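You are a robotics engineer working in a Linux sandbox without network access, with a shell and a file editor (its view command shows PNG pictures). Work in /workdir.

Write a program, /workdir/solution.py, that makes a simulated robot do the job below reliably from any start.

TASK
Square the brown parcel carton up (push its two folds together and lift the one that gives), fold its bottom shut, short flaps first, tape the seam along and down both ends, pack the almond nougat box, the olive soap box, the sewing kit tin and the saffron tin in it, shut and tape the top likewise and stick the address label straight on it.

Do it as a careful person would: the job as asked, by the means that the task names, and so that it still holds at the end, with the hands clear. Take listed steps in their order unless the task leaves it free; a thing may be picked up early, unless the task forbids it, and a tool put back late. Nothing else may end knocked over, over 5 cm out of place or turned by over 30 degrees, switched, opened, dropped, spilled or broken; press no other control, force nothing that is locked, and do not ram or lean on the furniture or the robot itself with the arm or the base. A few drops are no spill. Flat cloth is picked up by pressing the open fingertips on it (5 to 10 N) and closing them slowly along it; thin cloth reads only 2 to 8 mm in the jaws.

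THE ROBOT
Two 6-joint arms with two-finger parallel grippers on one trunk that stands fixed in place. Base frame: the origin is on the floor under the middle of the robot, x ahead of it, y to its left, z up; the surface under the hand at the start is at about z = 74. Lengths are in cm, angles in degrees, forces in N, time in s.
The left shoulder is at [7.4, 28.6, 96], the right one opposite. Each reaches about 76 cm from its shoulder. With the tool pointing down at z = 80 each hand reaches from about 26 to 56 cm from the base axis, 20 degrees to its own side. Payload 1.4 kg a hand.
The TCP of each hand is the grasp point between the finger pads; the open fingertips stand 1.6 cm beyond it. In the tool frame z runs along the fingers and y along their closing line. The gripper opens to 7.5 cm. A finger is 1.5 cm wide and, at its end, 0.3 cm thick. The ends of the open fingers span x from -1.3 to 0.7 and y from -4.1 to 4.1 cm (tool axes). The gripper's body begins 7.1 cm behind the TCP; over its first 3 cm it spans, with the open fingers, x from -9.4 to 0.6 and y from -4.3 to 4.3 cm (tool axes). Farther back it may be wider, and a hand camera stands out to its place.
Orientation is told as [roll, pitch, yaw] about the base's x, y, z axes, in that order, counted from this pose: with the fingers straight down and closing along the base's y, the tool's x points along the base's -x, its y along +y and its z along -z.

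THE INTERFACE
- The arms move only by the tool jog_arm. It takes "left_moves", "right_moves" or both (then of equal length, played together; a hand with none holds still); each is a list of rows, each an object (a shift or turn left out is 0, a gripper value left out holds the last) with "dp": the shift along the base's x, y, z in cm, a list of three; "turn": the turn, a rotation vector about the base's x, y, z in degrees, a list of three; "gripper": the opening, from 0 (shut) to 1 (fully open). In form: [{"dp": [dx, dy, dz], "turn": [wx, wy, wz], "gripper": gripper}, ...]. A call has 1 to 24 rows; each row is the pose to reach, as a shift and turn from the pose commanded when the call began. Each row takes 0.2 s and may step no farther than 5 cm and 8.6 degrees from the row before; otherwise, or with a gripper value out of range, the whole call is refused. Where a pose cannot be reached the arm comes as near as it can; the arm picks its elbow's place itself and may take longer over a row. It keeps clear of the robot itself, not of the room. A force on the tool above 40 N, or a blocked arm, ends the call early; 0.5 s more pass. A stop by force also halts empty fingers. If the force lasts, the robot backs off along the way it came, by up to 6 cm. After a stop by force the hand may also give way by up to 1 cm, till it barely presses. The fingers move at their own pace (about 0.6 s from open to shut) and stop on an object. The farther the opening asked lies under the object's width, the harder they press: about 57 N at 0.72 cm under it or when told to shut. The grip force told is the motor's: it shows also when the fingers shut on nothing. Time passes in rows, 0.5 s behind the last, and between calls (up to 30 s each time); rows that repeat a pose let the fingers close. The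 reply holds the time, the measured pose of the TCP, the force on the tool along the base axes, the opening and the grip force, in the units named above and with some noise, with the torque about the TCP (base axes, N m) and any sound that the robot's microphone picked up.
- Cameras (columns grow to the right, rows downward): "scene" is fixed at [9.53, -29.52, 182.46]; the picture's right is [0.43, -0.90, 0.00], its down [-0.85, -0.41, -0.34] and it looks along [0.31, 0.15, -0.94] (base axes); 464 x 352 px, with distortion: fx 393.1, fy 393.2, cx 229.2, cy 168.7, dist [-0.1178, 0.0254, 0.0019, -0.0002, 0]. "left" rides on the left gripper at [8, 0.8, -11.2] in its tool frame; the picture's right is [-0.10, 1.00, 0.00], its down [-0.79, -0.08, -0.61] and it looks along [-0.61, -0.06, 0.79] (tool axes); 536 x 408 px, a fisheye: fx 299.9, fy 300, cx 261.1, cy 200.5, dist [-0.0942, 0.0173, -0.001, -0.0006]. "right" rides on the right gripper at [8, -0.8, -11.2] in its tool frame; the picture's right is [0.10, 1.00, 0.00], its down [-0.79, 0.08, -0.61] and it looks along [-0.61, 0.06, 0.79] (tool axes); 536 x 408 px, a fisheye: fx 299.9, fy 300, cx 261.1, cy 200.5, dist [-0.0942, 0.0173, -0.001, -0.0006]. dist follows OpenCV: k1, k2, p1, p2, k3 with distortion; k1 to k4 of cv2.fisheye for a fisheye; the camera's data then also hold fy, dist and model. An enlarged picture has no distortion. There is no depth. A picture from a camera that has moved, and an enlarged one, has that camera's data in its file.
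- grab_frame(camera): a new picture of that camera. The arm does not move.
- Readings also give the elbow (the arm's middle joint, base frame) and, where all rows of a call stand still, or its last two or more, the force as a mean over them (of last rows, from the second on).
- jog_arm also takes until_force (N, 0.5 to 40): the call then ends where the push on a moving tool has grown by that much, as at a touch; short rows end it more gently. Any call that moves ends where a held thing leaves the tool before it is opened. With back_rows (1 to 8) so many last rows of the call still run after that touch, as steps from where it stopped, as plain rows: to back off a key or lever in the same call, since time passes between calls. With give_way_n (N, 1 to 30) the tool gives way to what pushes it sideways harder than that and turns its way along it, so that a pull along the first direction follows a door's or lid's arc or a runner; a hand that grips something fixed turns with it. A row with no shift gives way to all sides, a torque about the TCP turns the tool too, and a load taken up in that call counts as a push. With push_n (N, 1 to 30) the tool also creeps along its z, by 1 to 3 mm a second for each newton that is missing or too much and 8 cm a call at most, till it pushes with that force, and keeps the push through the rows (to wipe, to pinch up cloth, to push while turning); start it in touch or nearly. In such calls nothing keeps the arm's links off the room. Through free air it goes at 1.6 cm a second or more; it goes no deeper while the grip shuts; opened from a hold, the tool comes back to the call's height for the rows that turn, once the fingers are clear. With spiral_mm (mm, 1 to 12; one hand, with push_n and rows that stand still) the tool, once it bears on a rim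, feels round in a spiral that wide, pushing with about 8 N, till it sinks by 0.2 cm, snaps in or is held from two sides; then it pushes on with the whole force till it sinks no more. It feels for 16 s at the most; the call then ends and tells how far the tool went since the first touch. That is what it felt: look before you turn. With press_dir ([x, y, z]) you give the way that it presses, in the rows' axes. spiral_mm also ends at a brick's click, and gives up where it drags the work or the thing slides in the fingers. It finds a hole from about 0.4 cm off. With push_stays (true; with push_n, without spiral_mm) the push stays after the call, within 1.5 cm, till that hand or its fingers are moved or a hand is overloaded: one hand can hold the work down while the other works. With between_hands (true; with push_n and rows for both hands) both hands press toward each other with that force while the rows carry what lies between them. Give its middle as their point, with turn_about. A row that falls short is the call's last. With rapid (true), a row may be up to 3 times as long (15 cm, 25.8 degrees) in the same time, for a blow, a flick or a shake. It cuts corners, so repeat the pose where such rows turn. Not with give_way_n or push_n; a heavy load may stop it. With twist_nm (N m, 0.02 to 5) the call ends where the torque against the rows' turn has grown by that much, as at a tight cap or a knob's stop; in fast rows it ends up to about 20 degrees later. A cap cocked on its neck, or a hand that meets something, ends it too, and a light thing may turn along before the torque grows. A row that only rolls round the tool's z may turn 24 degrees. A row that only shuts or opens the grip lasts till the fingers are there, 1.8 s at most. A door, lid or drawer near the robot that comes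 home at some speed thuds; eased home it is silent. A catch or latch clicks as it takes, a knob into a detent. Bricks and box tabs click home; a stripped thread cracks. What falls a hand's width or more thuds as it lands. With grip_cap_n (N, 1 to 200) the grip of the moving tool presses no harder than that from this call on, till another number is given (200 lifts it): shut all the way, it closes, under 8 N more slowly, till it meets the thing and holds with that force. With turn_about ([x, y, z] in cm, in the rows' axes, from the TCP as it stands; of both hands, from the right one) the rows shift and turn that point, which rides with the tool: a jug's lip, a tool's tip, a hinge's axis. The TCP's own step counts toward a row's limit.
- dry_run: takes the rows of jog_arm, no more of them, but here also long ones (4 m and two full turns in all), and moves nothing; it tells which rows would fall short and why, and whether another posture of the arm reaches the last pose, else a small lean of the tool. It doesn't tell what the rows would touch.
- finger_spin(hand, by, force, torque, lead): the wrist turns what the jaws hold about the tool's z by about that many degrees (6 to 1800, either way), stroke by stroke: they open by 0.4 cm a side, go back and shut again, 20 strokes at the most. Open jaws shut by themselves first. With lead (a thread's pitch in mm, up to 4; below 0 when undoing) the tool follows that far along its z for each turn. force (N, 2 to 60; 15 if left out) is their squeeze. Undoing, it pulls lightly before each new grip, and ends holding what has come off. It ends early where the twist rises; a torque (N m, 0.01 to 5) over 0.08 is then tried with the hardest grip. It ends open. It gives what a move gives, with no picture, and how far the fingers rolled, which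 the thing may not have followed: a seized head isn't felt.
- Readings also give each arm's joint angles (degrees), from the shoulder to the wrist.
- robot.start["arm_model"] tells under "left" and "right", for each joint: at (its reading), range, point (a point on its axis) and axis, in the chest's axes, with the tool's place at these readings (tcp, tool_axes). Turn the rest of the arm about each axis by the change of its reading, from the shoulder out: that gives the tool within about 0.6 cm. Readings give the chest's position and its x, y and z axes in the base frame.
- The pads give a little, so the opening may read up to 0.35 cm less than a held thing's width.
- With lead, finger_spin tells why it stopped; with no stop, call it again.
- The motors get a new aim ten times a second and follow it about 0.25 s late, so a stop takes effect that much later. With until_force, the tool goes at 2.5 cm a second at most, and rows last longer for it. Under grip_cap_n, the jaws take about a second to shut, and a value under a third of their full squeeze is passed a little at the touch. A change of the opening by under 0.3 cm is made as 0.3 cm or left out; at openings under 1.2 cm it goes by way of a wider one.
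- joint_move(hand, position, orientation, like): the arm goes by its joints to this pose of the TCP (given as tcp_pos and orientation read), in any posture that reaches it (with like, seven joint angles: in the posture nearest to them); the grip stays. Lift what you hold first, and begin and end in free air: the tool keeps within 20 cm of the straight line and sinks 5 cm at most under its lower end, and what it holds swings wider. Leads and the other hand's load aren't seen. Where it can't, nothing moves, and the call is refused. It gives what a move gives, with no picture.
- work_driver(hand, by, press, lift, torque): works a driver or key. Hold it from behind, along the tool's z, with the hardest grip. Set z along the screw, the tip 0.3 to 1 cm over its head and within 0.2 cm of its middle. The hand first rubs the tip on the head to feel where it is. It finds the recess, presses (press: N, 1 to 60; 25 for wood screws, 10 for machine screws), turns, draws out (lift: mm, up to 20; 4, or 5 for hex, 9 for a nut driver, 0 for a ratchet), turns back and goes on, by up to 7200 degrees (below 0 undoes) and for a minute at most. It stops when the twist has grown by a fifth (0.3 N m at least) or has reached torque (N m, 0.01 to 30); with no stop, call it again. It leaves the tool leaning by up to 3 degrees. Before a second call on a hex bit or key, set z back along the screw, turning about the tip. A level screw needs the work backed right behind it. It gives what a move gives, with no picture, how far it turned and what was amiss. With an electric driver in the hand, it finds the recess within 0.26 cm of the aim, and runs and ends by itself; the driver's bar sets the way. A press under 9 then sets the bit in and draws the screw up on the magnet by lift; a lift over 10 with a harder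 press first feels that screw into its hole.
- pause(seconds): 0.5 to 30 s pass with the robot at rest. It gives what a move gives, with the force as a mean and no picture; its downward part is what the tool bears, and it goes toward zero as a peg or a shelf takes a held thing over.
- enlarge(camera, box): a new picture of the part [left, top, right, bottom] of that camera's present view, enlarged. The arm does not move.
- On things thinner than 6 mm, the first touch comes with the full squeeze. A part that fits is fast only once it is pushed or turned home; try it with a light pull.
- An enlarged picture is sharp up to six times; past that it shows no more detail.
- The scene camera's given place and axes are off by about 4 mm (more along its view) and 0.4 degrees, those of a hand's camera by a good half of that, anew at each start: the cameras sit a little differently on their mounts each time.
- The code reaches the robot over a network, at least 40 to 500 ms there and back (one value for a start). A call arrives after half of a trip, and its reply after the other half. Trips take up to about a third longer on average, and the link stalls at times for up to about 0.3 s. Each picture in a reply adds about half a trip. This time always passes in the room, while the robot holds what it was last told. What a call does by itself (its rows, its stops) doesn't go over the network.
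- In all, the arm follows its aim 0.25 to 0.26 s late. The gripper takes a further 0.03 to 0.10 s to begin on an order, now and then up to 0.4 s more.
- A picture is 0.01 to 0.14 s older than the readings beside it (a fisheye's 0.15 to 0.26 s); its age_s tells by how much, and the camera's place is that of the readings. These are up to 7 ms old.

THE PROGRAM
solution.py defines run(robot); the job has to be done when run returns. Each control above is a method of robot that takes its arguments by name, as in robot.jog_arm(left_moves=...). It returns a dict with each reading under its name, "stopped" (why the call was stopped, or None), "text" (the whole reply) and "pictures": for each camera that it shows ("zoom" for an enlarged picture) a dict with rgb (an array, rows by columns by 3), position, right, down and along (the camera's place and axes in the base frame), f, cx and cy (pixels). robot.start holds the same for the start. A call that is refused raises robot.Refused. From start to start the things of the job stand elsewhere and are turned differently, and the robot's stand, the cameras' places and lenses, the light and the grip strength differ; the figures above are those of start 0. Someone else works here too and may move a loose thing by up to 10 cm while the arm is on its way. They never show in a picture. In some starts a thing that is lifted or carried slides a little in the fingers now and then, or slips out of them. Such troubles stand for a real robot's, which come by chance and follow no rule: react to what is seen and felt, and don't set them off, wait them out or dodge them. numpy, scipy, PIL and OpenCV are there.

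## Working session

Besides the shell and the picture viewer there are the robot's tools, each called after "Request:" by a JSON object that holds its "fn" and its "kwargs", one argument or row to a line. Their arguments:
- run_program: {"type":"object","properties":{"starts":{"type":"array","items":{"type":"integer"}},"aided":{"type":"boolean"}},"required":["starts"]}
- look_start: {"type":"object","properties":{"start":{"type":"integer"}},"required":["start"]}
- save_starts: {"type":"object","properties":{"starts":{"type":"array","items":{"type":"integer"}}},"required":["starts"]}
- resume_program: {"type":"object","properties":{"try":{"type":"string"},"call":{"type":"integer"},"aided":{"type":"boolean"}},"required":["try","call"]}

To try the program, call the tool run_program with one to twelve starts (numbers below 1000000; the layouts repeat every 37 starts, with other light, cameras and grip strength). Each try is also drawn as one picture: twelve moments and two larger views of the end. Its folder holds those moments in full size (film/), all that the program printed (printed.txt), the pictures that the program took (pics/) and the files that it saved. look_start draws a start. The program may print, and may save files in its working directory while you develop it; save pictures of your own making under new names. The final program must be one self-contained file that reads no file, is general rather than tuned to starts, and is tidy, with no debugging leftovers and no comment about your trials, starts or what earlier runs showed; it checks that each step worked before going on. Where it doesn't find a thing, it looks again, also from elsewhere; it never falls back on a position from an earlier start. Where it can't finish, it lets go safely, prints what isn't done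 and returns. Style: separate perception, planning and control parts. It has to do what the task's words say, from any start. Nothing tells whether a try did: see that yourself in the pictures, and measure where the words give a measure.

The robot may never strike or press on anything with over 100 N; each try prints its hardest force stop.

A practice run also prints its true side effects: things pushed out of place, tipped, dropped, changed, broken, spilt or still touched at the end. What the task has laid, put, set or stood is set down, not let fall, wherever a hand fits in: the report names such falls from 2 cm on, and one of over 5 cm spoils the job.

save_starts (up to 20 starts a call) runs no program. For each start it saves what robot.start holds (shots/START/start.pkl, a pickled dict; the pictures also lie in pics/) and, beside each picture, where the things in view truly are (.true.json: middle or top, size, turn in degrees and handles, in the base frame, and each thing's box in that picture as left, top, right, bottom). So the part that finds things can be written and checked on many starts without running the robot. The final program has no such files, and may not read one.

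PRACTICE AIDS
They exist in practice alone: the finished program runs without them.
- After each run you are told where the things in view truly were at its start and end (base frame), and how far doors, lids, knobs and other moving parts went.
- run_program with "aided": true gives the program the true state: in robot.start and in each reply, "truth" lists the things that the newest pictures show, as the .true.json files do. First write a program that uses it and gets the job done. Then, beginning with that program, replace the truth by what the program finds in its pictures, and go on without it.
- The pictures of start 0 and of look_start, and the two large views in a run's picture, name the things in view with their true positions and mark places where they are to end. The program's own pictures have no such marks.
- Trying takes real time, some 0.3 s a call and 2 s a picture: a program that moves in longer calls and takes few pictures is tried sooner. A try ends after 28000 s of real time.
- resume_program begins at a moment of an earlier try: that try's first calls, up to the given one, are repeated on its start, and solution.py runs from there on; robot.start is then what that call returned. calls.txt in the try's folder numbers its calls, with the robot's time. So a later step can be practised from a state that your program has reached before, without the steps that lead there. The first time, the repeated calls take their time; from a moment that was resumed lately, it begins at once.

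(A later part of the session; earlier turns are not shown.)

```bash
cd /workdir; cat prog/d_strokes.py
```

```text
def around(room, carton, without=(), balls=None):
    """Obstacles with the carton at another place or folded otherwise."""
    return Obstacles(room.blocks(("carton", *without)) + carton.blocks(without), balls)


def tool_options(yaw=0.0, lean=10.0, side=0.0):
    """Tool orientations as (cost, rotation); the nearer to the one named, the cheaper."""
    return [(abs(dy) / 120 + abs(dl) / 80 + abs(ds) / 80, down(yaw + dy, lean + dl, side + ds))
            for dy in (0, -15, 15, -30, 30, -50, 50, -75, 75) for dl in (0, -15, 15, 30, 45)
            for ds in (0, -10, 10, -25, 25, -45, 45) if abs(side + ds) <= 65 and lean + dl <= 80]


CAMERA_PLACE = vec(8, 0, -11.2)


def viewing(target, distance, bearing, pitch, pan=0.0):
    """TCP pose whose camera sees the target, past the fingertips, from this distance, bearing and pitch."""
    along = heading(bearing) * cosd(pitch) - EZ * sind(pitch)
    R = down(bearing + pan, 72 - pitch)
    return pose(np.asarray(target, float) - distance * along - R @ CAMERA_PLACE, R)


def plan_viewing(room, hand, target, distance, pitch=65, bearing=None):
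    """A pose for looking at the target that the arm can take, from as near this pitch and bearing as may be."""
    obstacles = Obstacles(room.blocks())
    bearing = yaw_of(target - ARM_FOOT[hand]) if bearing is None else bearing
    options = [(abs(turn) / 60 + abs(steeper) / 30 + abs(pan) / 50, (bearing + turn, pitch + steeper, pan))
               for turn in (0, -15, 15, -30, 30, -45, 45) for steeper in (0, -10, 10, -20, -30) for pan in (0, -20, 20, -40, 40)]
    return viewing(target, distance, *best_of(Body(hand, 7.5), options, lambda view: [(viewing(target, distance, *view), obstacles)], 2.5)[0])


# --------------------------------------------------------------------------------------
# Squaring the flat carton up
# --------------------------------------------------------------------------------------

def opened(left, angle):
    """The right fold of a carton that lies with its left fold here and is opened by this angle."""
    return left + vec(0, -24 - 17 * cosd(angle), 17 * sind(angle) + 0.5)


def reaching(hand, point, yaw=0.0, side=0.0, least=6.0):
    """Fingers as nearly down as the arm allows with its fingertips at this point."""
    leans = least + np.arange(0, 54, 2.0)
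    spares = [min(reach(hand, tip_at(point, down(yaw, lean, side))), 9.0) for lean in leans]
    return down(yaw, leans[np.argmax(spares)], side)


def squeezing(left, right, force, yaw=0.0, leans=(0, 0), down_forces=(2, 0)):
    """Commands that push the folds at these points together."""
    way, commands = unit(right - left), {}
    for hand, fold, lean, bearing in zip(HANDS, (left, right), leans, down_forces):
        point = fold + 0.4 * MIRROR[hand] * way
        T = tip_at(point, reaching(hand, point, yaw, MIRROR[hand] * lean))
        commands[hand] = pressing(hand, T, -MIRROR[hand] * force * way - bearing * EZ, point)
    return commands


def beside_folds(flat, offset, z):
    """Poses with the fingertips just outside the flat carton's folds, off their middles by offset."""
    left = apply(flat, (offset, FLAT / 2 + 1.3, z))
    return squeezing(left, left - (FLAT + 2.6) * flat[:3, 1], 0, yaw_of(flat[:3, 0]), down_forces=(0, 0))


def plan_fold_hold(room, flat):
    """How far off the middle of the folds the fingers find most room."""
    obstacles = Obstacles(room.blocks(("table", "flat")))
    return max((0, -1.5, 1.5, -3, 3), key=lambda offset: -abs(offset) / 6 + min(1.0, *(
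        margin(Body(hand), [(T, obstacles)]) for hand, T in beside_folds(flat, offset, 0).items())))


def unfolding(left, angle, force):
    """Commands that follow the carton as it opens; the right hand ends by pressing its corner over."""
    right = opened(left, angle)
    way = unit(right - left)
    behind = left + 0.4 * EY + np.interp(angle, (35, 50), (0, 1.3)) * EZ
    R = reaching("right", right, 0, np.interp(angle, (28, 50, 100, 150), (-8, 3, -35, -35)), 8 + min(angle, 100) / 10)
    return {"left": pressing("left", tip_at(behind, reaching("left", behind, 0, -np.interp(angle, (40, 100), (29, 48)))),
                             force * way - np.interp(angle, (30, 40), (1.5, 0)) * EZ, behind),
            "right": pressing("right", pose(right - R @ vec(-0.3, 0.6, 0), R),
                              -force * way - np.interp(angle, (80, 100), (0, 3)) * EZ, right)}


def squaring_places(room):
    """Where the left fold lies while the carton is popped open, and while it is pressed over."""
    obstacles = Obstacles(room.blocks(("table", "flat")))

    def rating(x, y, outline):
        section = np.vstack([np.linspace(a, b, 6) for a, b in zip(outline, outline[1:])])
        balls = np.array([(x + dx, y + dy, TABLE + z, 0) for dy, z in section for dx in np.linspace(-13.5, 13.5, 7)])
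        return min(obstacles.gap(balls), 2.5) - max(room.near_edge + 6 - x, 0)

    xs, ys = np.arange(34.0, 50), np.arange(-12.0, 24)
    over, popping = [(12, 12), (0, 0), (-24, 0), (-34, 12)], [(9, 5), (4, 0), (0, 0), (-24, 0), (-42, 6)]
    x, end = max(itertools.product(xs, ys), key=lambda p: rating(*p, over) - abs(p[0] - 43) / 8 - abs(p[1] - 12) / 15)
    start = max(ys[ys < end + 9], key=lambda y: rating(x, y, popping) - abs(y - 18) / 15)
    return vec(x, start, TABLE), vec(x, end, TABLE)


# --------------------------------------------------------------------------------------
# Moving the carton
# --------------------------------------------------------------------------------------

def glide(carton, place, count):
    """The carton on its way to another place, always just on the table."""
    return [carton.moved(between) for between in np.linspace(carton.place, place, count)]


def flap_hold(carton, slant, along, flip, tip=0.0, off=0.0):
    """TCP pose at the far upper flap; the hand may slant along the flap and tip outward from it."""
    R = rot(EY, tip) @ tool_axes(-cosd(slant) * EZ - sind(slant) * EY, flip * EX)
    return carton.flap_frame("far", 0) @ pose((0, along, FLAP - 2.3 - max(tip, 0) / 30 + off), R)


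def plan_carry(room, cartons):
    """The hand that holds the far flap, and its poses before, at and after these placings of the carton."""
    obstacles = [around(room, carton) for carton in cartons]
    tilts = [carton.place[3] for carton in cartons]

    def poses(grip, first, last):
        tips = [max(first + tilts[0] - tilt, 0) + last * max(tilt / 30 - 2, 0) for tilt in tilts]
        return ([flap_hold(cartons[0], *grip, tips[0], 6.5)] + [flap_hold(c, *grip, tip) for c, tip in zip(cartons, tips)]
                + [flap_hold(cartons[-1], *grip, last, 6.0)])

    options = [(abs(slant) / 150 + abs(along) / 12 + first / 150 - last / 40, ((slant, along, flip), first, last))
               for slant in range(-60, 61, 10) for along in (0, 3, -3) for flip in (1, -1)
               for first in ((12, 24, 36) if tilts[0] < 45 else (0,)) for last in (0, -12)]
    choice, _ = best_of(Body("right", 6.0), options,
                        lambda choice: list(zip(poses(*choice), [obstacles[0], *obstacles, obstacles[-1]])), 1.4)
    return poses(*choice)


def end_hold(hand, R, middle, yaw, force, out=0.0):
    """Command that sets the shut fingertips on an end wall. The hand turns half as far as the carton."""
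    inward = MIRROR[hand] * heading(yaw + 90)
    point = middle - inward * (LONG / 2 + 0.1 + out)
    return pressing(hand, touching(point, rot(EZ, yaw / 2) @ R, inward), force * inward + 0.04 * force * EZ, point)


def plan_end_holds(room, stations):
    """A function for both hands' commands that hold the carton by its ends at these (middle, carton) stations."""
    obstacles = [around(room, carton) for _, carton in stations]
    axes = {hand: best_of(Body(hand, tips=False), tool_options(0, 10, MIRROR[hand] * 55), lambda R: [
        (end_hold(hand, R, middle, carton.yaw, 0, out), each)
        for (middle, carton), each in zip(stations, obstacles) for out in (0, 3)], 1.2)[0] for hand in HANDS}
    return lambda *station: {hand: end_hold(hand, axes[hand], *station) for hand in HANDS}


def outline(carton):
    """Balls along the edges of the carton's walls and flaps."""
    return np.vstack([placed(T, np.array([(0, a * half[1], b * half[2], 0) for a in np.linspace(-1, 1, 7) for b in (-1, 1)]))
                      for T, half in carton.blocks()])


def free_place(room, carton, room_wanted):
    """The place near this carton's that leaves it this much room on the table."""
    obstacles, balls = Obstacles(room.blocks(("table", "carton"))), outline(carton)

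    def rating(shift):
        overhang = max(room.near_edge + 9 - carton.place[0] - shift[0], 0)
        return min(obstacles.gap(balls + vec(*shift, 0, 0)), room_wanted) - overhang - np.hypot(*shift) / 5

    return carton.place + vec(*max(itertools.product(range(-6, 7), repeat=2), key=rating), 0, 0)


# --------------------------------------------------------------------------------------
# Folding flaps
# --------------------------------------------------------------------------------------

def crease_force(side, angle, rest=-5.0):
    """The force near a flap's tip that bends it to this angle, if left alone it stands at rest."""
    torque = np.interp(angle, (12, 90), (2.1, 2.45)) * (LONG + SHORT - SIDES[side][1])
    return torque * np.clip((angle - rest) / (17 if rest < 10 else 28), 0, 1) / np.interp(angle, (50, 100), (7.2, 6.3))


def pointing(carton, side, turn, skew, lean):
    """Tool orientation at a flap: turned about the fingers, skewed along the crease and leaning inward."""
    inward = -carton.outward(side)
    return rot(np.cross(inward, EZ), lean) @ rot(inward, skew) @ down(yaw_of(inward) + turn)


def creasing(carton, hand, side, style, angle, force=0.0, low=False):
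    """Command to press on a flap at this angle, near its tip or low. The style is an early and a late pointing."""
    early, late = np.reshape(style, (2, 3))
    turn, skew, lean = early + np.interp(angle, (15, 85), (0, 1)) * (late - early)
    lean -= np.interp(angle, (90, 150), (0, max(lean - 12, 0)))
    frame = carton.flap_frame(side, angle)
    point = apply(frame, (CARD / 2, 0, 4.0 if low else np.interp(angle, (50, 100), (7.2, 6.3))))
    T = touching(point, pointing(carton, side, turn, skew, lean), -frame[:3, 0])
    return pressing(hand, T, -force * frame[:3, 0] + 0.3 * (0 < angle < 80) * frame[:3, 2], point)


def plan_creasing(room, sides, first, last):
    """A style for each hand with which the two fold their flaps from one angle to the other."""
    carton = room.carton
    stations = [(first, False), (max(first, 5), first < 10), (15, False)] + [(a, False) for a in np.linspace(50, last, 4)]
    blocks = [room.blocks(sides.values() if angle > 0 else ()) for angle, _ in stations]

    def cost(hand, style):
        flank = apply(inv(carton.flap_frame(sides[hand], 5)) @ creasing(carton, hand, sides[hand], 2 * style, 5, 0, True),
                      finger_balls(0, False)[:, :3])
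        rubs = np.maximum(0.3 - flank[flank[:, 2] < FLAP + 1, 0], 0).max(initial=0)
        return abs(style[0]) / 200 + abs(style[1]) / 90 + (45 - style[2]) / 120 + 2 * rubs

    styles = list(itertools.product(range(-100, 101, 20), (0, -12, 12, -25, 25, -40, 40), (45, 35, 22)))
    options, plans = {hand: [(cost(hand, style), style) for style in styles] for hand in HANDS}, []
    for order in (HANDS, HANDS[::-1]):
        beyond = -2.5 * SIDES[sides[order[0]]][0]
        parting = placed(carton.T, np.array([(*beyond + along * np.cross(beyond, EZ) + (TOP + up) * EZ, 0)
                                             for along in range(-3, 4) for up in range(6, 21, 2)]))
        chosen, least, balls = {}, 99.0, [parting] * len(stations)
        for hand in order:
            def poses(style, share):
                return [creasing(carton, hand, sides[hand], style, angle, share * crease_force(sides[hand], angle), low)
                        for angle, low in stations]

            def stroke(style, part):
                return list(zip(poses(style, 0.25), obstacles))[part] + list(zip(poses(style, 1), fellows))[part]

            body, obstacles = Body(hand, tips=False), [Obstacles(each) for each in blocks]
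            fellows = [Obstacles(room.things["table"], each) for each in balls]
            early = best_of(body, options[hand], lambda style: stroke(2 * style, slice(3)))[0]
            lates = [(abs(turn) / 250 + abs(turn - early[0]) / 300 + abs(skew) / 90 + abs(35 - lean) / 150, early + (turn, skew, lean))
                     for turn in range(early[0] - 60, early[0] + 61, 20) for skew in (0, -12, 12, -25, 25) for lean in (45, 35, 15, 0)]
            chosen[hand], spare = best_of(body, lates, lambda style: stroke(style, slice(3, None)))
            least, balls = min(least, spare + (hand == order[0])), [body.at(T) for T in poses(chosen[hand], 1)]
        plans.append((least, chosen))
    return max(plans, key=lambda plan: plan[0])[1]


def twisting(carton, hand, side, grip, angle, torque=0.0, off=0.0):
    """Command to pinch a flap and turn it in. The grip is (slant, along, lever, flip)."""
    slant, along, lever, flip = grip
    frame = carton.flap_frame(side, angle)
    out, on, up = frame[:3, :3].T
    T = pose(apply(frame, (0, along, lever)), tool_axes(sind(slant) * on - cosd(slant) * up, flip * out)) @ pose((0, 0, -off))
    return exerting(hand, T, [(torque * out, frame[:3, 3]), (-torque * out, frame[:3, 3] + up), (-torque / 20 * EZ, frame[:3, 3])])


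def plan_twisting(room, hand, side, last, balls):
    """The grip on a flap that keeps the hand clear of the room and of the other arm."""
    stations = [(angle, off, around(room, room.carton.folded(**{side: angle}), (), balls))
                for angle, off in ((0, 5), (0, 0), (30, 0), (last, 0), (0.6 * last, 5))]
    width = LONG + SHORT - SIDES[side][1]
    options = [(abs(slant) / 200 + abs(share) / 3 + abs(6.5 - lever) / 3, (slant, share * width, lever, flip))
               for slant in (*range(-90, -39, 10), *range(-35, 36, 5), *range(40, 91, 10))
               for share in (0, -0.12, 0.12, -0.24, 0.24, -0.35, 0.35) for lever in (7, 6, 5) for flip in (1, -1)
               if FLAP - lever + 1.6 * cosd(slant) > 3]
    return best_of(Body(hand, 3.6), options, lambda grip: [
        (twisting(room.carton, hand, side, grip, angle, off=off), obstacles) for angle, off, obstacles in stations], 1.7)[0]


def holding(carton, style, force=0.0):
    """Command for the left hand to keep the left short flap under the long ones."""
    frame = carton.flap_frame("left", 100)
    return pushing("left", apply(frame, (CARD / 2, 0, style[3])), pointing(carton, "left", *style[:3]), -frame[:3, 0], force)


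def plan_holding(room, last):
    """The style of that hold which leaves most room to the long flaps as they are turned in."""
    stages = [around(room, room.carton.folded(near=angle, far=angle), ("left", "right")) for angle in (0, 30, last)]
    options = [(abs(turn) / 200 + abs(skew) / 100 + abs(lean - 35) / 100 + (6 - lever) / 8, (turn, skew, lean, lever))
               for turn in range(-60, 61, 15) for skew in (0, -10, 10) for lean in (10, 20, 35, 45, 55) for lever in (6, 4.5)]
    return best_of(Body("left", tips=False), options, lambda style: [(holding(room.carton, style), each) for each in stages])[0]


# --------------------------------------------------------------------------------------
# Taping. The tape runs along the carton's -y: up the first wall, over the top, down the last wall
# --------------------------------------------------------------------------------------

UPRIGHT_GRIP = pose((-10.8, -1.7, -1.2), rot(EY, -9))


def at_handle(point, yaw, lean=0.0, force=0.0):
    """Command for the left hand at the gun's handle, leaning at least this far and bearing this force."""
    return pressing("left", pose(point, reaching("left", point - EZ, yaw, 0, lean)), force * EZ)


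# Stations of the roller: (along, drop below the top, face, the gun's tilt, force, distance off the surface)
FIRST_WALL, ON_TOP, LAST_WALL = -90, 0, 90
OVER_FIRST, ABOVE_FIRST = (-END - 1, 0, ON_TOP, -5, 0, 7), (-END, -3, FIRST_WALL, -43, 0, 2.5)
BEFORE_FIRST, ON_FIRST = (-END, 5.5, FIRST_WALL, -44, 0, 2.5), (-END, 5.5, FIRST_WALL, -44, 5)
UP_FIRST_WALL = [(-END, 0.5, FIRST_WALL, -43, 5), (-END, -1, FIRST_WALL, -42, 4.5), (-END, -2.8, FIRST_WALL, -38, 3)]
ONTO_TOP, MIDWAY = (1.5 - END, 0, ON_TOP, -33), (-3, 0, ON_TOP, -22, 6)
SECOND_HALF = [(3, 0, ON_TOP, 5, 6), (9, 0, ON_TOP, 36, 6), (END - 0.7, 0, ON_TOP, 45, 5)]
OFF_TOP = [(END, 0, ON_TOP, 47, 0, 0.5), (END, -1.5, LAST_WALL, 47, 0, 2)]
BEFORE_LAST = (END, 3.2, LAST_WALL, 47, 0, 2)
DOWN_LAST_WALL = [(END, 3.2, LAST_WALL, 47, 5), (END, 0.9, LAST_WALL, 47, 5), (END, 5.5, LAST_WALL, 47, 5)]
CUT = [(END, 5, LAST_WALL, 26, 4), (END, 4, LAST_WALL, 28, 0, 2.5), (END, -9, LAST_WALL, 15, 0, 2.5)]
FIRST_LEG = [OVER_FIRST, BEFORE_FIRST, ON_FIRST, UP_FIRST_WALL[-1], (*ONTO_TOP, 6), MIDWAY]
LAST_LEG = [MIDWAY, *SECOND_HALF, OFF_TOP[-1], BEFORE_LAST, DOWN_LAST_WALL[-1], CUT[-1]]


def seam_station(carton, along, drop, face, tilt, force=0.0, off=0.0):
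    """Gun pose with the roller on the seam's line, and the force with which it presses there."""
    ahead = -carton.T[:3, 1]
    normal = cosd(face) * EZ + sind(face) * ahead
    centre = apply(carton.T, (0, -along, TOP - drop)) + (ROLLER_RADIUS + off) * normal
    x, y = -cosd(tilt) * EZ - sind(tilt) * ahead, -cosd(tilt) * ahead + sind(tilt) * EZ
    return pose(centre, np.column_stack([x, y, np.cross(x, y)])) @ pose(-ROLLER), -force * normal


def rolling(carton, grip, *station):
    """Command for the left hand, which holds the gun with this grip, to press the roller on at a station."""
    gun, push = seam_station(carton, *station)
    return exerting("left", gun @ grip, [(GUN_WEIGHT * EZ, apply(gun, GUN_MIDDLE)), (push, apply(gun, ROLLER))])


def seam_hold(carton, along, style, force=0.0, off=0.0):
    """Command for the open right hand to press both long flaps down."""
    turn, lean = style
    R = rot(carton.T[:3, 0], lean) @ down(carton.yaw + 90 + turn)
    return pushing("right", apply(carton.T, (0, -along, TOP + off)), R, -EZ, force)


def edge_hold(carton, along, R, force=0.0, off=0.0):
    """Command for the shut right hand to hold the carton down beside the tape."""
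    return pushing("right", apply(carton.T, (SHORT / 2 - 2, -along, TOP + off)), R, -EZ, force)


def gun_arm(grip):
    return Body("left", HANDLE_WIDTH, placed(inv(grip), GUN_BODY), tips=False)


def gun_sweep(carton, grip, stations):
    """Balls of the left arm and the gun at these stations, and of the arm as it is commanded there."""
    gun, bare = gun_arm(grip), Body("left", HANDLE_WIDTH, tips=False)
    return np.vstack([gun.at(seam_station(carton, *station)[0] @ grip) for station in stations]
                     + [bare.at(rolling(carton, grip, *station)) for station in stations])


def plan_taping(room, carton, grip):
    """How the right hand holds the shut carton for the first and for the last leg of the tape."""
    first, last = (Obstacles(room.blocks(("carton",)), gun_sweep(carton, grip, leg)) for leg in (FIRST_LEG, LAST_LEG))
    options = [(abs(along - 3) / 8 + abs(lean - 30) / 80 + abs(turn) / 400, (along, (turn, lean)))
               for along in (1, 3, 5, 7) for lean in (0, 15, 30, 45) for turn in (0, 180)]
    seam = best_of(Body("right", 7.5), options, lambda hold: [
        (seam_hold(carton, *hold, force, off), first) for force, off in ((0, 8), (0, 0), (12, 0))])[0]
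    options = [(cost + abs(along) / 12, (along, R)) for along in (0, -4, 4, 7) for cost, R in tool_options(20, 20, 45)]
    edge = best_of(Body("right"), options, lambda hold: [
        (edge_hold(carton, *hold, force, off), last) for force, off in ((0, 3), (0, 0), (12, 0))])[0]
    return seam, edge


class Workplace:
    """Rates places at which the carton, with its lower flaps as given, could be folded and taped."""

    def __init__(self, room, lower):
        gripping = block(room.poses["gun"] @ pose(HANDLE + 14 * EZ), (20, 11, 20))
        self.standing = Obstacles(room.blocks(("table", "carton")) + [gripping])
        self.taping, self.arm = Obstacles(room.blocks(("carton", "gun"))), gun_arm(UPRIGHT_GRIP)
        self.edges, self.lower = outline(Carton((0, 0, 0, 90), 60, lower)), lower

    def spares(self, place):
        """The room (cm) that is left in each of several respects."""
        ends = (BEFORE_FIRST, ON_FIRST, ABOVE_FIRST, OFF_TOP[-1], BEFORE_LAST, DOWN_LAST_WALL[-1], CUT[-1])
        yield self.standing.gap(placed(level(*place[:2], 0, place[2]), self.edges)) - 0.5
        carton = Carton(place, 90, self.lower)
        for station in ends:
            yield margin(self.arm, [(seam_station(carton, *station)[0] @ UPRIGHT_GRIP, self.taping)]) - 0.5
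            yield reach("left", rolling(carton, UPRIGHT_GRIP, *station)) / 3
        if self.lower:
            yield 1 + min(reach("right", T) for T in stowing(carton, *SLOTS[SEWING])) / 4
        sweep = gun_sweep(carton, UPRIGHT_GRIP, ends[3:6])
        yield 1 + max(arms_gap(sweep, Body("right").at(edge_hold(carton, *hold, 12)))
                      for hold in ((0, down(30, 20, 65)), (7, down(30, 40, 30))))


def work_spot(room, lower):
    """Where the carton, with its lower flaps as given, has most room to be folded and taped."""
    spares = Workplace(room, lower).spares

    def cost(place):
        x, y, yaw, _ = place
        overhang = max(room.near_edge + 13 - x, 0)
        return overhang / 3 + abs(x - 42) / 8 + max(x - 44, 0) / 8 + abs(y - 2) / 20 + abs(yaw + 46) / 40

    score, best = -99.0, None
    for place in sorted(itertools.product(range(37, 50), range(-10, 13), range(-61, -30, 3), [90]), key=cost):
        rating = 1.5 - cost(place)
        if rating <= score:
            break
        for spare in spares(place):
            rating = min(rating, spare - cost(place))
            if rating <= score:
                break
        if rating > score:
            score, best = rating, vec(*place)
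    return best


# --------------------------------------------------------------------------------------
# Packing: two stacks, which leave the right short flap room to be folded well over
# --------------------------------------------------------------------------------------

# Where the hand lets go in the carton (across, along, above the floor, lean), and how far off its middle it may hold the good
SLOTS = {NOUGAT: (-4.0, 1.7, 0, 16), SOAP: (3.8, 1.7, 0, 16), SEWING: (-3.8, 1.9, 2.6, 15), SAFFRON: (3.7, 1.7, 3.4, 15)}
HOLDS = {NOUGAT: (0, -1, -2, -3), SOAP: (0, 1, -1, -2), SEWING: (0, -1, -2), SAFFRON: (0, -1)}


def good_grip(good, size, along, lean, turn=0.0, tilt=0.0):
    """TCP pose at a good, off its middle by along; the hand may be turned against it and tilted sideways."""
    frame = good @ pose((0, 0, 2.0 - size[2] / 2), rot(EZ, 180 * (abs(turn) > 90))) @ pose((0, along, 0))
    return frame @ pose(R=rot(EZ, wrap(turn, 180)) @ rot(EY, tilt) @ down(90, lean))


def stowing(carton, across, along, height, lean):
    """TCP poses above, on the way to and at a slot. The hand enters amid the flaps, tilted away from the wall."""
    amid = 0.17 * lean - 0.9
    return [carton.T @ pose((x, y, z + 3.35 - WALL / 2), rot(EY, -14 * np.sign(across)) @ down(90, tipped))
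            for x, y, z, tipped in ((0.4 * across, 2, 20.5, 28), (0.4 * across, amid, 12, lean),
                                    (0.7 * across, amid, 6 + height / 2, lean), (across, along, 3.5 + height * 0.7, lean),
                                    (across, along, height, lean))]


def plan_fetching(room, name):
    """Poses above and at a good with a grip that suits its slot."""
    size, good, obstacles = GOODS[name], room.poses[name], Obstacles(room.blocks((name, "table")))
    options = [(rank / 8 + abs(more) / 40 + abs(tilt) / 25 + abs(wrap(turn, 180)) / 40, (along, SLOTS[name][3] + more, turn, tilt))
               for rank, along in enumerate(HOLDS[name]) for more in (0, 10, -10, -18, 20, 30)
               for turn in (0, 180, 25, -25, 155, -155) for tilt in (0, -12, 12)]

    def fetching(choice):
        return [shifted(good_grip(good, size, *choice), up * EZ) for up in (6.5, 0)]

    return fetching(best_of(Body("right", 7.5), options, lambda choice: [(T, obstacles) for T in fetching(choice)], 1.0)[0])


# --------------------------------------------------------------------------------------
# Labelling
# --------------------------------------------------------------------------------------

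def label_grip(label, turn, flip, pitch, twist=0.0):
    """TCP pose with the jaws above and below the label's free end, from its right side by turn."""
    R = rot(EY, pitch) @ rot(EX, -twist) @ tool_axes(heading(turn), flip * EZ)
    return label @ tip_at((1.5 - LABEL[0] / 2, -1.5 * sind(turn), 0), R)


def label_place(carton, side):
    """Where the label is to lie: on a long flap, along the seam."""
    return carton.T @ pose((side * (SHORT - LABEL[1] - 1.6) / 2, 0, TOP + CARD), rot(EZ, -90))


def laying(place, turn, flip, pitch, twist, height):
    """TCP pose with the label's far end at its place and the pinched end this high."""
    length = LABEL[0] - 1.5
    ahead = length - math.sqrt(length ** 2 - min(height, 7) ** 2)
    return label_grip(place @ pose((ahead, 0, height)), turn, flip, pitch, twist)


def plan_labelling(room):
    """A grip (turn, flip) on the label, the hand's tilt at the feeder, and the flap and the tilt for laying it."""
    label, body, obstacles, plans = room.poses["label"], Body("left", 4.5), Obstacles(room.blocks()), []
    for grip in itertools.product((0, 20, 35, 50, 65), (1, -1)):
        options = [(pitch / 45 + abs(twist) / 30, (pitch, twist)) for pitch in (0, 10, 20, 30, 40) for twist in (0, 10, 20)]
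        tilt, first = best_of(body, options, lambda tilt: [
            (shifted(label_grip(label, *grip, *tilt), up * EZ - back * label[:3, 0]), obstacles) for up, back in ((0.5, 2), (0.5, 4), (11, 0))], 1.0)
        options = [(abs(pitch - 30) / 60 + abs(twist) / 20 + side / 10, (side, pitch, twist))
                   for side in (-1, 1) for pitch in (20, 30, 40, 50) for twist in (0, 10)]
        lay, last = best_of(Body("left", 1.0, tips=False), options, lambda lay: [
            (laying(label_place(room.carton, lay[0]), *grip, *lay[1:], height), obstacles) for height in (9, 1.2)], 0.8)
        plans.append((min(first, 1.0) + 3 * min(last, 0.2) - tilt[0] / 45 - tilt[1] / 30 - grip[0] / 200, grip, tilt, lay))
    return max(plans)[1:]


def smoothing(place, R, x, y, force=0.0, off=0.0):
    """Command for the shut right hand to press on the label at this point of it."""
    return pushing("right", apply(place, (x, y, off)), R, -EZ, force)


def plan_smoothing(room, place, balls):
    """The right hand's orientation for pressing the label on while the left hand still holds its end."""
    beside, alone = Obstacles(room.blocks(), balls), Obstacles(room.blocks())
    return best_of(Body("right", tips=False), tool_options(20, 15, 25), lambda R: [
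        (smoothing(place, R, 9, 0, 0, 6), beside), (smoothing(place, R, 3.5, 0), beside),
        (smoothing(place, R, -4.5, 3), alone), (smoothing(place, R, -4.5, -3), alone)], 1.0)[0]
```

```bash
cd /workdir; sed -n 1,330p prog/g_job.py
```

```text
# ======================================================================================
# The job, step by step
# ======================================================================================

# --------------------------------------------------------------------------------------
# Squaring up
# --------------------------------------------------------------------------------------

def pop(arms, eyes, place, firmness):
    """Push the folds together, lift the right one and push on till the carton gives. Returns its left fold, or None."""
    room = arms.room
    for attempt in range(4):
        flat = room.poses["flat"]
        offset = plan_fold_hold(room, flat)
        arms.travel(beside_folds(flat, offset, 7), grip=dict.fromkeys(HANDS, 0))
        if np.less(apart(flat, eyes.flat()), (0.8, 3)).all():
            break
    yaw, left, place = yaw_of(flat[:3, 0]), apply(flat, (offset, FLAT / 2, 0)), place + offset * EX
    clear = left + max(TRUNK_FRONT + 2 - apply(flat, (-WALL / 2 - FLAP, -FLAT / 2, 0))[0], 0) * flat[:3, 0]

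    def held(share, force, lift, leans, first=clear):
        turned, at = yaw * (1 - share), first + share * (place - first)
        return squeezing(at, at + FLAT * unit(FLAT * heading(turned - 90) + lift * EZ), force, turned, leans, (2, 2 * (lift == 0)))

    arms.move(together([beside_folds(flat, offset, -0.7)]), step=1.5)
    slope = 14 + 4 * firmness
    for way in ([held(0, 0, 0, (0, 0), left), held(0, 9, 0, (0, 4), left)], [held(0, 9, 0, (0, 8)), held(0, 9, 3, (0, slope))],
                [held(share, 9, 7, (29 * share ** 2, slope)) for share in (0, 0.25, 0.5, 0.75, 1)]):
        arms.move(together(way), step=1.5, turn=4.0)
        if abs(arms.span() - FLAT) > 3:
            bears = arms.aim["right"][1, 3] - arms.at("right")[1, 3] > 0.9 and arms.fingertip("right")[2] > TABLE + 2
            return vec(*arms.fingertip("left")[:2], TABLE) if bears and abs(yaw) < 8 and 34 < arms.span() < FLAT else None
    widest = arms.span() + 0.06 * 9
    for force, leans in ((14, (29, 6)), (18, (29, -4)), (21, (32, -12)), (24, (37, -15)), (27, (42, -18)), (30, (46, -18)), (33, (48, -18))):
        stop = arms.move(together([held(1, force, 7.5, leans)]), step=1.5, turn=4.0)
        width = arms.span() + 0.06 * force
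        if stop or arms.span() < 36:
            break
        if width < widest - 0.6:
            return place
        widest = max(widest, width)
    return None


def press_over(arms, left, first, seconds):
    """Press the tube's corner well past square and hold it there, since the creases spring back."""
    arms.move({"right": [unfolding(left, angle, 0)["right"] for angle in range(first, 151, 5)]}, step=2)
    arms.wait(seconds)
    back = [unfolding(left, angle, 0)["right"] for angle in range(140, 79, -10)]
    arms.move({"right": back + [shifted(back[-1], (0, -8, 6))]}, step=2)


def square_up(arms, eyes):
    room = arms.room
    start, end = squaring_places(room)
    for attempt in range(4):
        left = pop(arms, eyes, start, attempt)
        if left is not None:
            break
        arms.move({hand: [shifted(arms.at(hand), 5 * EZ)] for hand in HANDS})
        eyes.flat()
    else:
        raise Failure("the flat carton does not give")
    room.take("flat")
    forces = [(28, 18), (33, 10), (40, 6), (50, 4)] + [(angle, 3 if angle < 90 else 1.5) for angle in range(55, 101, 5)]
    shift = vec(np.clip(left[0], end[0] - 3, end[0] + 3), *end[1:]) - left
    arms.move(together([unfolding(left + np.clip((angle - 50) / 45, 0, 1) * shift, angle, force) for angle, force in forces]), step=2)
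    left = left + shift
    off = shifted(arms.aim["left"], (0, 4, 2))
    arms.move({"left": [off, shifted(off, (-2, 5, 8)), pose((34, end[1] + 24, 97), down(0, 0, -20))]}, hold=0)
    press_over(arms, left, 105, 25)
    room.carton = Carton((end[0], end[1] - LONG / 2, 0, 0))
    for attempt in range(3):
        eyes.carton()
        corner = 90 - room.carton.skew
        if corner > 89.5 or attempt == 2:
            break
        left = vec(*room.carton.place[:2], TABLE) + (LONG + SHORT * cosd(corner)) / 2 * EY
        arms.travel({"right": shifted(unfolding(left, corner, 0)["right"], (0, -5, 3))})
        press_over(arms, left, int(corner), 45)
    if not 80 < corner < 105:
        raise Failure("the carton does not stay square")


# --------------------------------------------------------------------------------------
# Moving the carton
# --------------------------------------------------------------------------------------

def carry(arms, place):
    """Pinch the far flap, raise the carton by it if it lies, and stand it at this place."""
    room, lying = arms.room, arms.room.carton.place[3] < 45
    cartons = glide(room.carton, place, 10 if lying else 5)
    before, *way, after = plan_carry(room, cartons)
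    lifted = [arms.bearing("right", shifted(T, 0.8 * EZ), [(1.2 * EZ, carton.T[:3, 3])]) for T, carton in zip(way, cartons)]
    arms.travel({"right": before}, grip={"right": 6.0})
    arms.move({"right": way[:1]}, step=1.5)
    if lying:
        arms.grip("right", 0, 4, hold=6)
        if arms.opening("right") < 0.15:
            arms.grip("right", 6.0)
            arms.move({"right": [before]})
            return
        arms.move({"right": lifted[1:4]}, step=1.2, turn=4.0)
    arms.grip("right", 0, 35, hold=5)
    arms.move({"right": lifted[3 * lying:]}, step=2.0, turn=4.0)
    arms.move({"right": [shifted(way[-1], -0.3 * EZ)]}, step=0.6)
    room.carton = cartons[-1]
    arms.grip("right", 3.5)
    arms.move({"right": [after]})


def stand_at(arms, eyes, place, leeway=1.0):
    for attempt in range(4):
        astray = arms.room.carton.place - place
        if max(np.hypot(*astray[:2]), abs(astray[2]) / 2) < leeway + 0.5 * attempt and astray[3] == 0:
            return
        carry(arms, place - (attempt > 0) * 0.5 * np.clip(astray, -3, 3) * (1, 1, 1, 0))
        eyes.carton()
    if arms.room.carton.place[3] < 45:
        raise Failure("the carton does not stand up")


def swing_over(arms, aside):
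    """Lift the carton between two fingertips, this far off its middle, so that it swings over; set it down on its side."""
    room, first = arms.room, arms.room.carton
    last = Carton(first.place * (1, 1, 0.5, 0) + (4, 0, 0, 0), 0, 90)
    last = last.moved(free_place(room, last, 2.5))
    start, end = apply(first.T, (-aside, 0, 0.2)), apply(last.T, (aside, 0, -0.2))
    aloft = vec(*end[:2], TABLE + 21)
    hold = plan_end_holds(room, [(start, first), (aloft, last), (end, last)])
    arms.travel(hold(start, first.yaw, 0, 3), grip=dict.fromkeys(HANDS, 0))
    arms.move(together([hold(start, first.yaw, force) for force in (0, 7, 15)] + [hold(start + 1.5 * EZ, first.yaw, 15)]),
              step=1.0, turn=3, grip_cap_n=200)
    if abs(arms.span() - LONG) > 2:
        arms.move(together([hold(start, first.yaw, 0), hold(start, first.yaw, 0, 4)]), step=1.2, turn=3)
    else:
        arms.move(together([hold(aloft + 0.7 * (start - aloft) * (1, 1, 0), first.yaw, 15), hold(aloft, last.yaw, 15)]), step=1.2, hold=3)
        arms.move(together([hold(end + 3 * EZ, last.yaw, 15), hold(end, last.yaw, 15)]), step=1.0)
        arms.move(together([hold(end, last.yaw, 0), hold(end, last.yaw, 0, 3)]), step=1.2, turn=3)
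        room.carton = last


def lay_down(arms, eyes):
    for aside in (5.0, 4.5, 5.5, 5.0):
        swing_over(arms, aside)
        if not eyes.bottom_up(eyes.carton()) and arms.room.carton.lower:
            return
        settle(arms, eyes, 1.5)
    raise Failure("the carton does not swing over")


def slide(arms, eyes, place):
    """Slide the carton, once it is stiff, to this place between two fingertips."""
    room = arms.room
    stations = [(apply(carton.T, (0, 0, 1.5)), carton) for carton in glide(room.carton, place, 5)]
    hold, way = plan_end_holds(room, stations[::2]), [(middle, carton.yaw) for middle, carton in stations]
    arms.travel(hold(*way[0], 0, 3), grip=dict.fromkeys(HANDS, 0))
    arms.move(together([hold(*way[0], 0)] + [hold(*station, 9) for station in way]), step=1.2, turn=3, hold=2, grip_cap_n=200)
    arms.move(together([hold(*way[-1], 0), hold(*way[-1], 0, 3)]), step=1.2, turn=3)
    room.carton = room.carton.moved(place)
    eyes.carton()


def settle(arms, eyes, leeway):
    """Slide the carton back to the work spot if it has strayed and has less room where it is."""
    room = arms.room
    spot, spares = work_spot(room, room.carton.lower), Workplace(room, room.carton.lower).spares
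    for attempt in range(2):
        astray = room.carton.place - spot
        cramped = min(spares(room.carton.place)) < min(*spares(spot), 1.0) - leeway / 2
        if max(np.hypot(*astray[:2]), abs(astray[2]) / 2.5) < (1 + attempt / 2) * leeway * (1 if cramped else 2.5):
            return
        slide(arms, eyes, spot)


def turn_parcel(arms, eyes):
    """Slide the parcel round till its seam runs across."""
    room = arms.room
    for attempt in range(2):
        if abs(room.carton.yaw) > 12:
            slide(arms, eyes, free_place(room, room.carton.moved(room.carton.place * (1, 1, 0, 1)), 4) + (0, 0, 5, 0))


# --------------------------------------------------------------------------------------
# Folding
# --------------------------------------------------------------------------------------

SHORT_FLAPS, LONG_FLAPS = dict(left="left", right="right"), dict(left="near", right="far")
OUTSIDE, TWISTED, SPRING_BACK = -27, 50, 0.6


class Folding:
    """Bends two opposite flaps in, one with each hand."""

    def __init__(self, arms, sides, last):
        self.arms, self.sides, self.carton = arms, sides, arms.room.carton
        self.rests = {hand: self.carton.upper[side] or -5 for hand, side in sides.items()}
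        first = OUTSIDE + max(0, min(self.rests.values()))
        self.styles = plan_creasing(arms.room, sides, first, last)
        arms.travel({hand: self.bending(hand, first) for hand in HANDS}, grip=dict.fromkeys(HANDS, 0))

    def bending(self, hand, angle):
        side = self.sides[hand]
        return creasing(self.carton, hand, side, self.styles[hand], angle, crease_force(side, angle, self.rests[hand]))

    def backed(self, hand, angle):
        """Commands with which one hand bends its flap and the other takes that push up, low on its own."""
        backer = other(hand)
        push = crease_force(self.sides[hand], angle, self.rests[hand]) * cosd(angle)
        stands = self.rests[backer] + 1.5 * push
        return {hand: self.bending(hand, angle),
                backer: creasing(self.carton, backer, self.sides[backer], self.styles[backer], stands, push / cosd(stands), True)}

    def break_creases(self):
        for hand in HANDS[::-1]:
            angles = [angle for angle in (-18, -5, 4, 12, 20, 30, 40, 50, 60) if angle > self.rests[hand] - 16]
            self.arms.move(together([self.backed(hand, angle) for angle in angles]), step=1.2, turn=4.0)
            self.rests[hand] = 30
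            self.arms.move(together([self.backed(hand, angle) for angle in (45, 30, 20)]), step=1.5, turn=4.0, hold=0)

    def bend(self, first, last, hands=HANDS):
        self.arms.move({hand: [self.bending(hand, angle) for angle in range(first, last + 1, 10)] for hand in hands},
                       step=1.2, turn=4.0)
        self.carton.upper.update({self.sides[hand]: last for hand in hands})

    def let_go(self, rest, hands=HANDS):
        self.rests.update(dict.fromkeys(hands, rest))
        ways = {hand: [self.bending(hand, angle) for angle in range(self.carton.upper[self.sides[hand]] - 10, rest - 26, -10)]
                for hand in hands}
        self.arms.move({hand: way + [shifted(way[-1], 3 * EZ)] for hand, way in ways.items()}, step=2.5)
        self.carton.upper.update({self.sides[hand]: rest for hand in hands})


def fold_long_flaps(arms, eyes):
    settle(arms, eyes, 1.5)
    folding = Folding(arms, LONG_FLAPS, 100)
    folding.bend(20, 100)
    arms.wait(8)
    folding.let_go(53)
    eyes.carton()
    settle(arms, eyes, 1.0)


def twist_in(arms, eyes, hand, side, last):
    """Pinch a flap and turn it in till its crease has given. Unlike a push, that neither shifts nor flattens the carton."""
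    room, torque = arms.room, 2.25 * (LONG + SHORT - SIDES[side][1])
    for deeper in (0, 1, 1.5):
        carton = room.carton
        grip = plan_twisting(room, hand, side, last, arms.body(other(hand)).at(arms.at(other(hand))))
        grip = (*grip[:2], grip[2] - deeper, grip[3])
        arms.travel({hand: twisting(carton, hand, side, grip, 0, off=6)}, grip={hand: 4.5})
        arms.move({hand: [twisting(carton, hand, side, grip, 0)]}, step=1.5)
        arms.grip(hand, 0, 200, hold=4)
        pinched = arms.holds(hand, CARD)
        if pinched:
            arms.move({hand: [twisting(carton, hand, side, grip, angle, torque) for angle in np.linspace(10, last, 5)]}, step=1.2, turn=4.0, hold=8)
            pinched, carton.upper[side] = arms.holds(hand, CARD), round(SPRING_BACK * last)
            arms.move({hand: [twisting(carton, hand, side, grip, carton.upper[side])]}, step=1.2, turn=4.0)
        arms.grip(hand, 2.5)
        arms.move({hand: [twisting(carton, hand, side, grip, carton.upper[side], off=6)]})
        if pinched:
            return
        carton.upper[side] = 0
        eyes.carton(hand)
    raise Failure(f"the {side} flap slips from the fingers")


def start_short_flaps(arms, eyes):
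    for side in ("right", "left"):
        twist_in(arms, eyes, "left", side, 45)
        eyes.carton()
    if arms.room.carton.lower:
        settle(arms, eyes, 1.5)
    folding = Folding(arms, SHORT_FLAPS, 140)
    folding.break_creases()
    return folding


def fold_bottom(arms, eyes):
    stand_at(arms, eyes, work_spot(arms.room, 0), 2.5)
    folding = start_short_flaps(arms, eyes)
    folding.bend(20, 140)
    arms.wait(8)
    folding.let_go(95)
    for side in ("far", "near"):
        eyes.carton()
        twist_in(arms, eyes, "right", side, TWISTED)
    eyes.carton()
    fold_long_flaps(arms, eyes)


def fold_top(arms, eyes):
    """The goods keep the left short flap from being folded over, so a finger holds it under the long ones."""
    room = arms.room
    eyes.carton()
    folding = start_short_flaps(arms, eyes)
    folding.bend(20, 110)
    folding.bend(120, 140, ["right"])
    arms.wait(10)
    folding.let_go(95, ["right"])
    style = plan_holding(room, TWISTED)
    for side in ("far", "near"):
        arms.move({"left": [holding(room.carton, style, 7)]}, step=1.2, turn=4.0)
        eyes.carton("right")
        twist_in(arms, eyes, "right", side, TWISTED)
    free = shifted(holding(room.carton, style), 2 * EZ)
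    arms.move({"left": [free, shifted(free, 4 * EZ + 3 * room.carton.outward("left"))]}, step=2)
    room.carton.upper["left"] = 90
    eyes.carton()
    fold_long_flaps(arms, eyes)


# --------------------------------------------------------------------------------------
# Taping
# --------------------------------------------------------------------------------------

def hover(arms, eyes, hand, name, plan, opening):
    """Bring a hand over a thing and look at it from there, till the thing is where it was thought to be."""
    for attempt in range(6):
        expected, (above, at) = arms.room.poses[name], plan()
        arms.travel({hand: above}, grip={hand: opening})
        seen = eyes.close_look(hand, name)
        if seen is None:
            arms.park()
            eyes.find(name)
        elif np.less(apart(expected, seen), (1.5, 8)).all():
            return seen @ inv(expected) @ above, seen @ inv(expected) @ at
    raise Failure(f"the {name} does not stay in sight")
```

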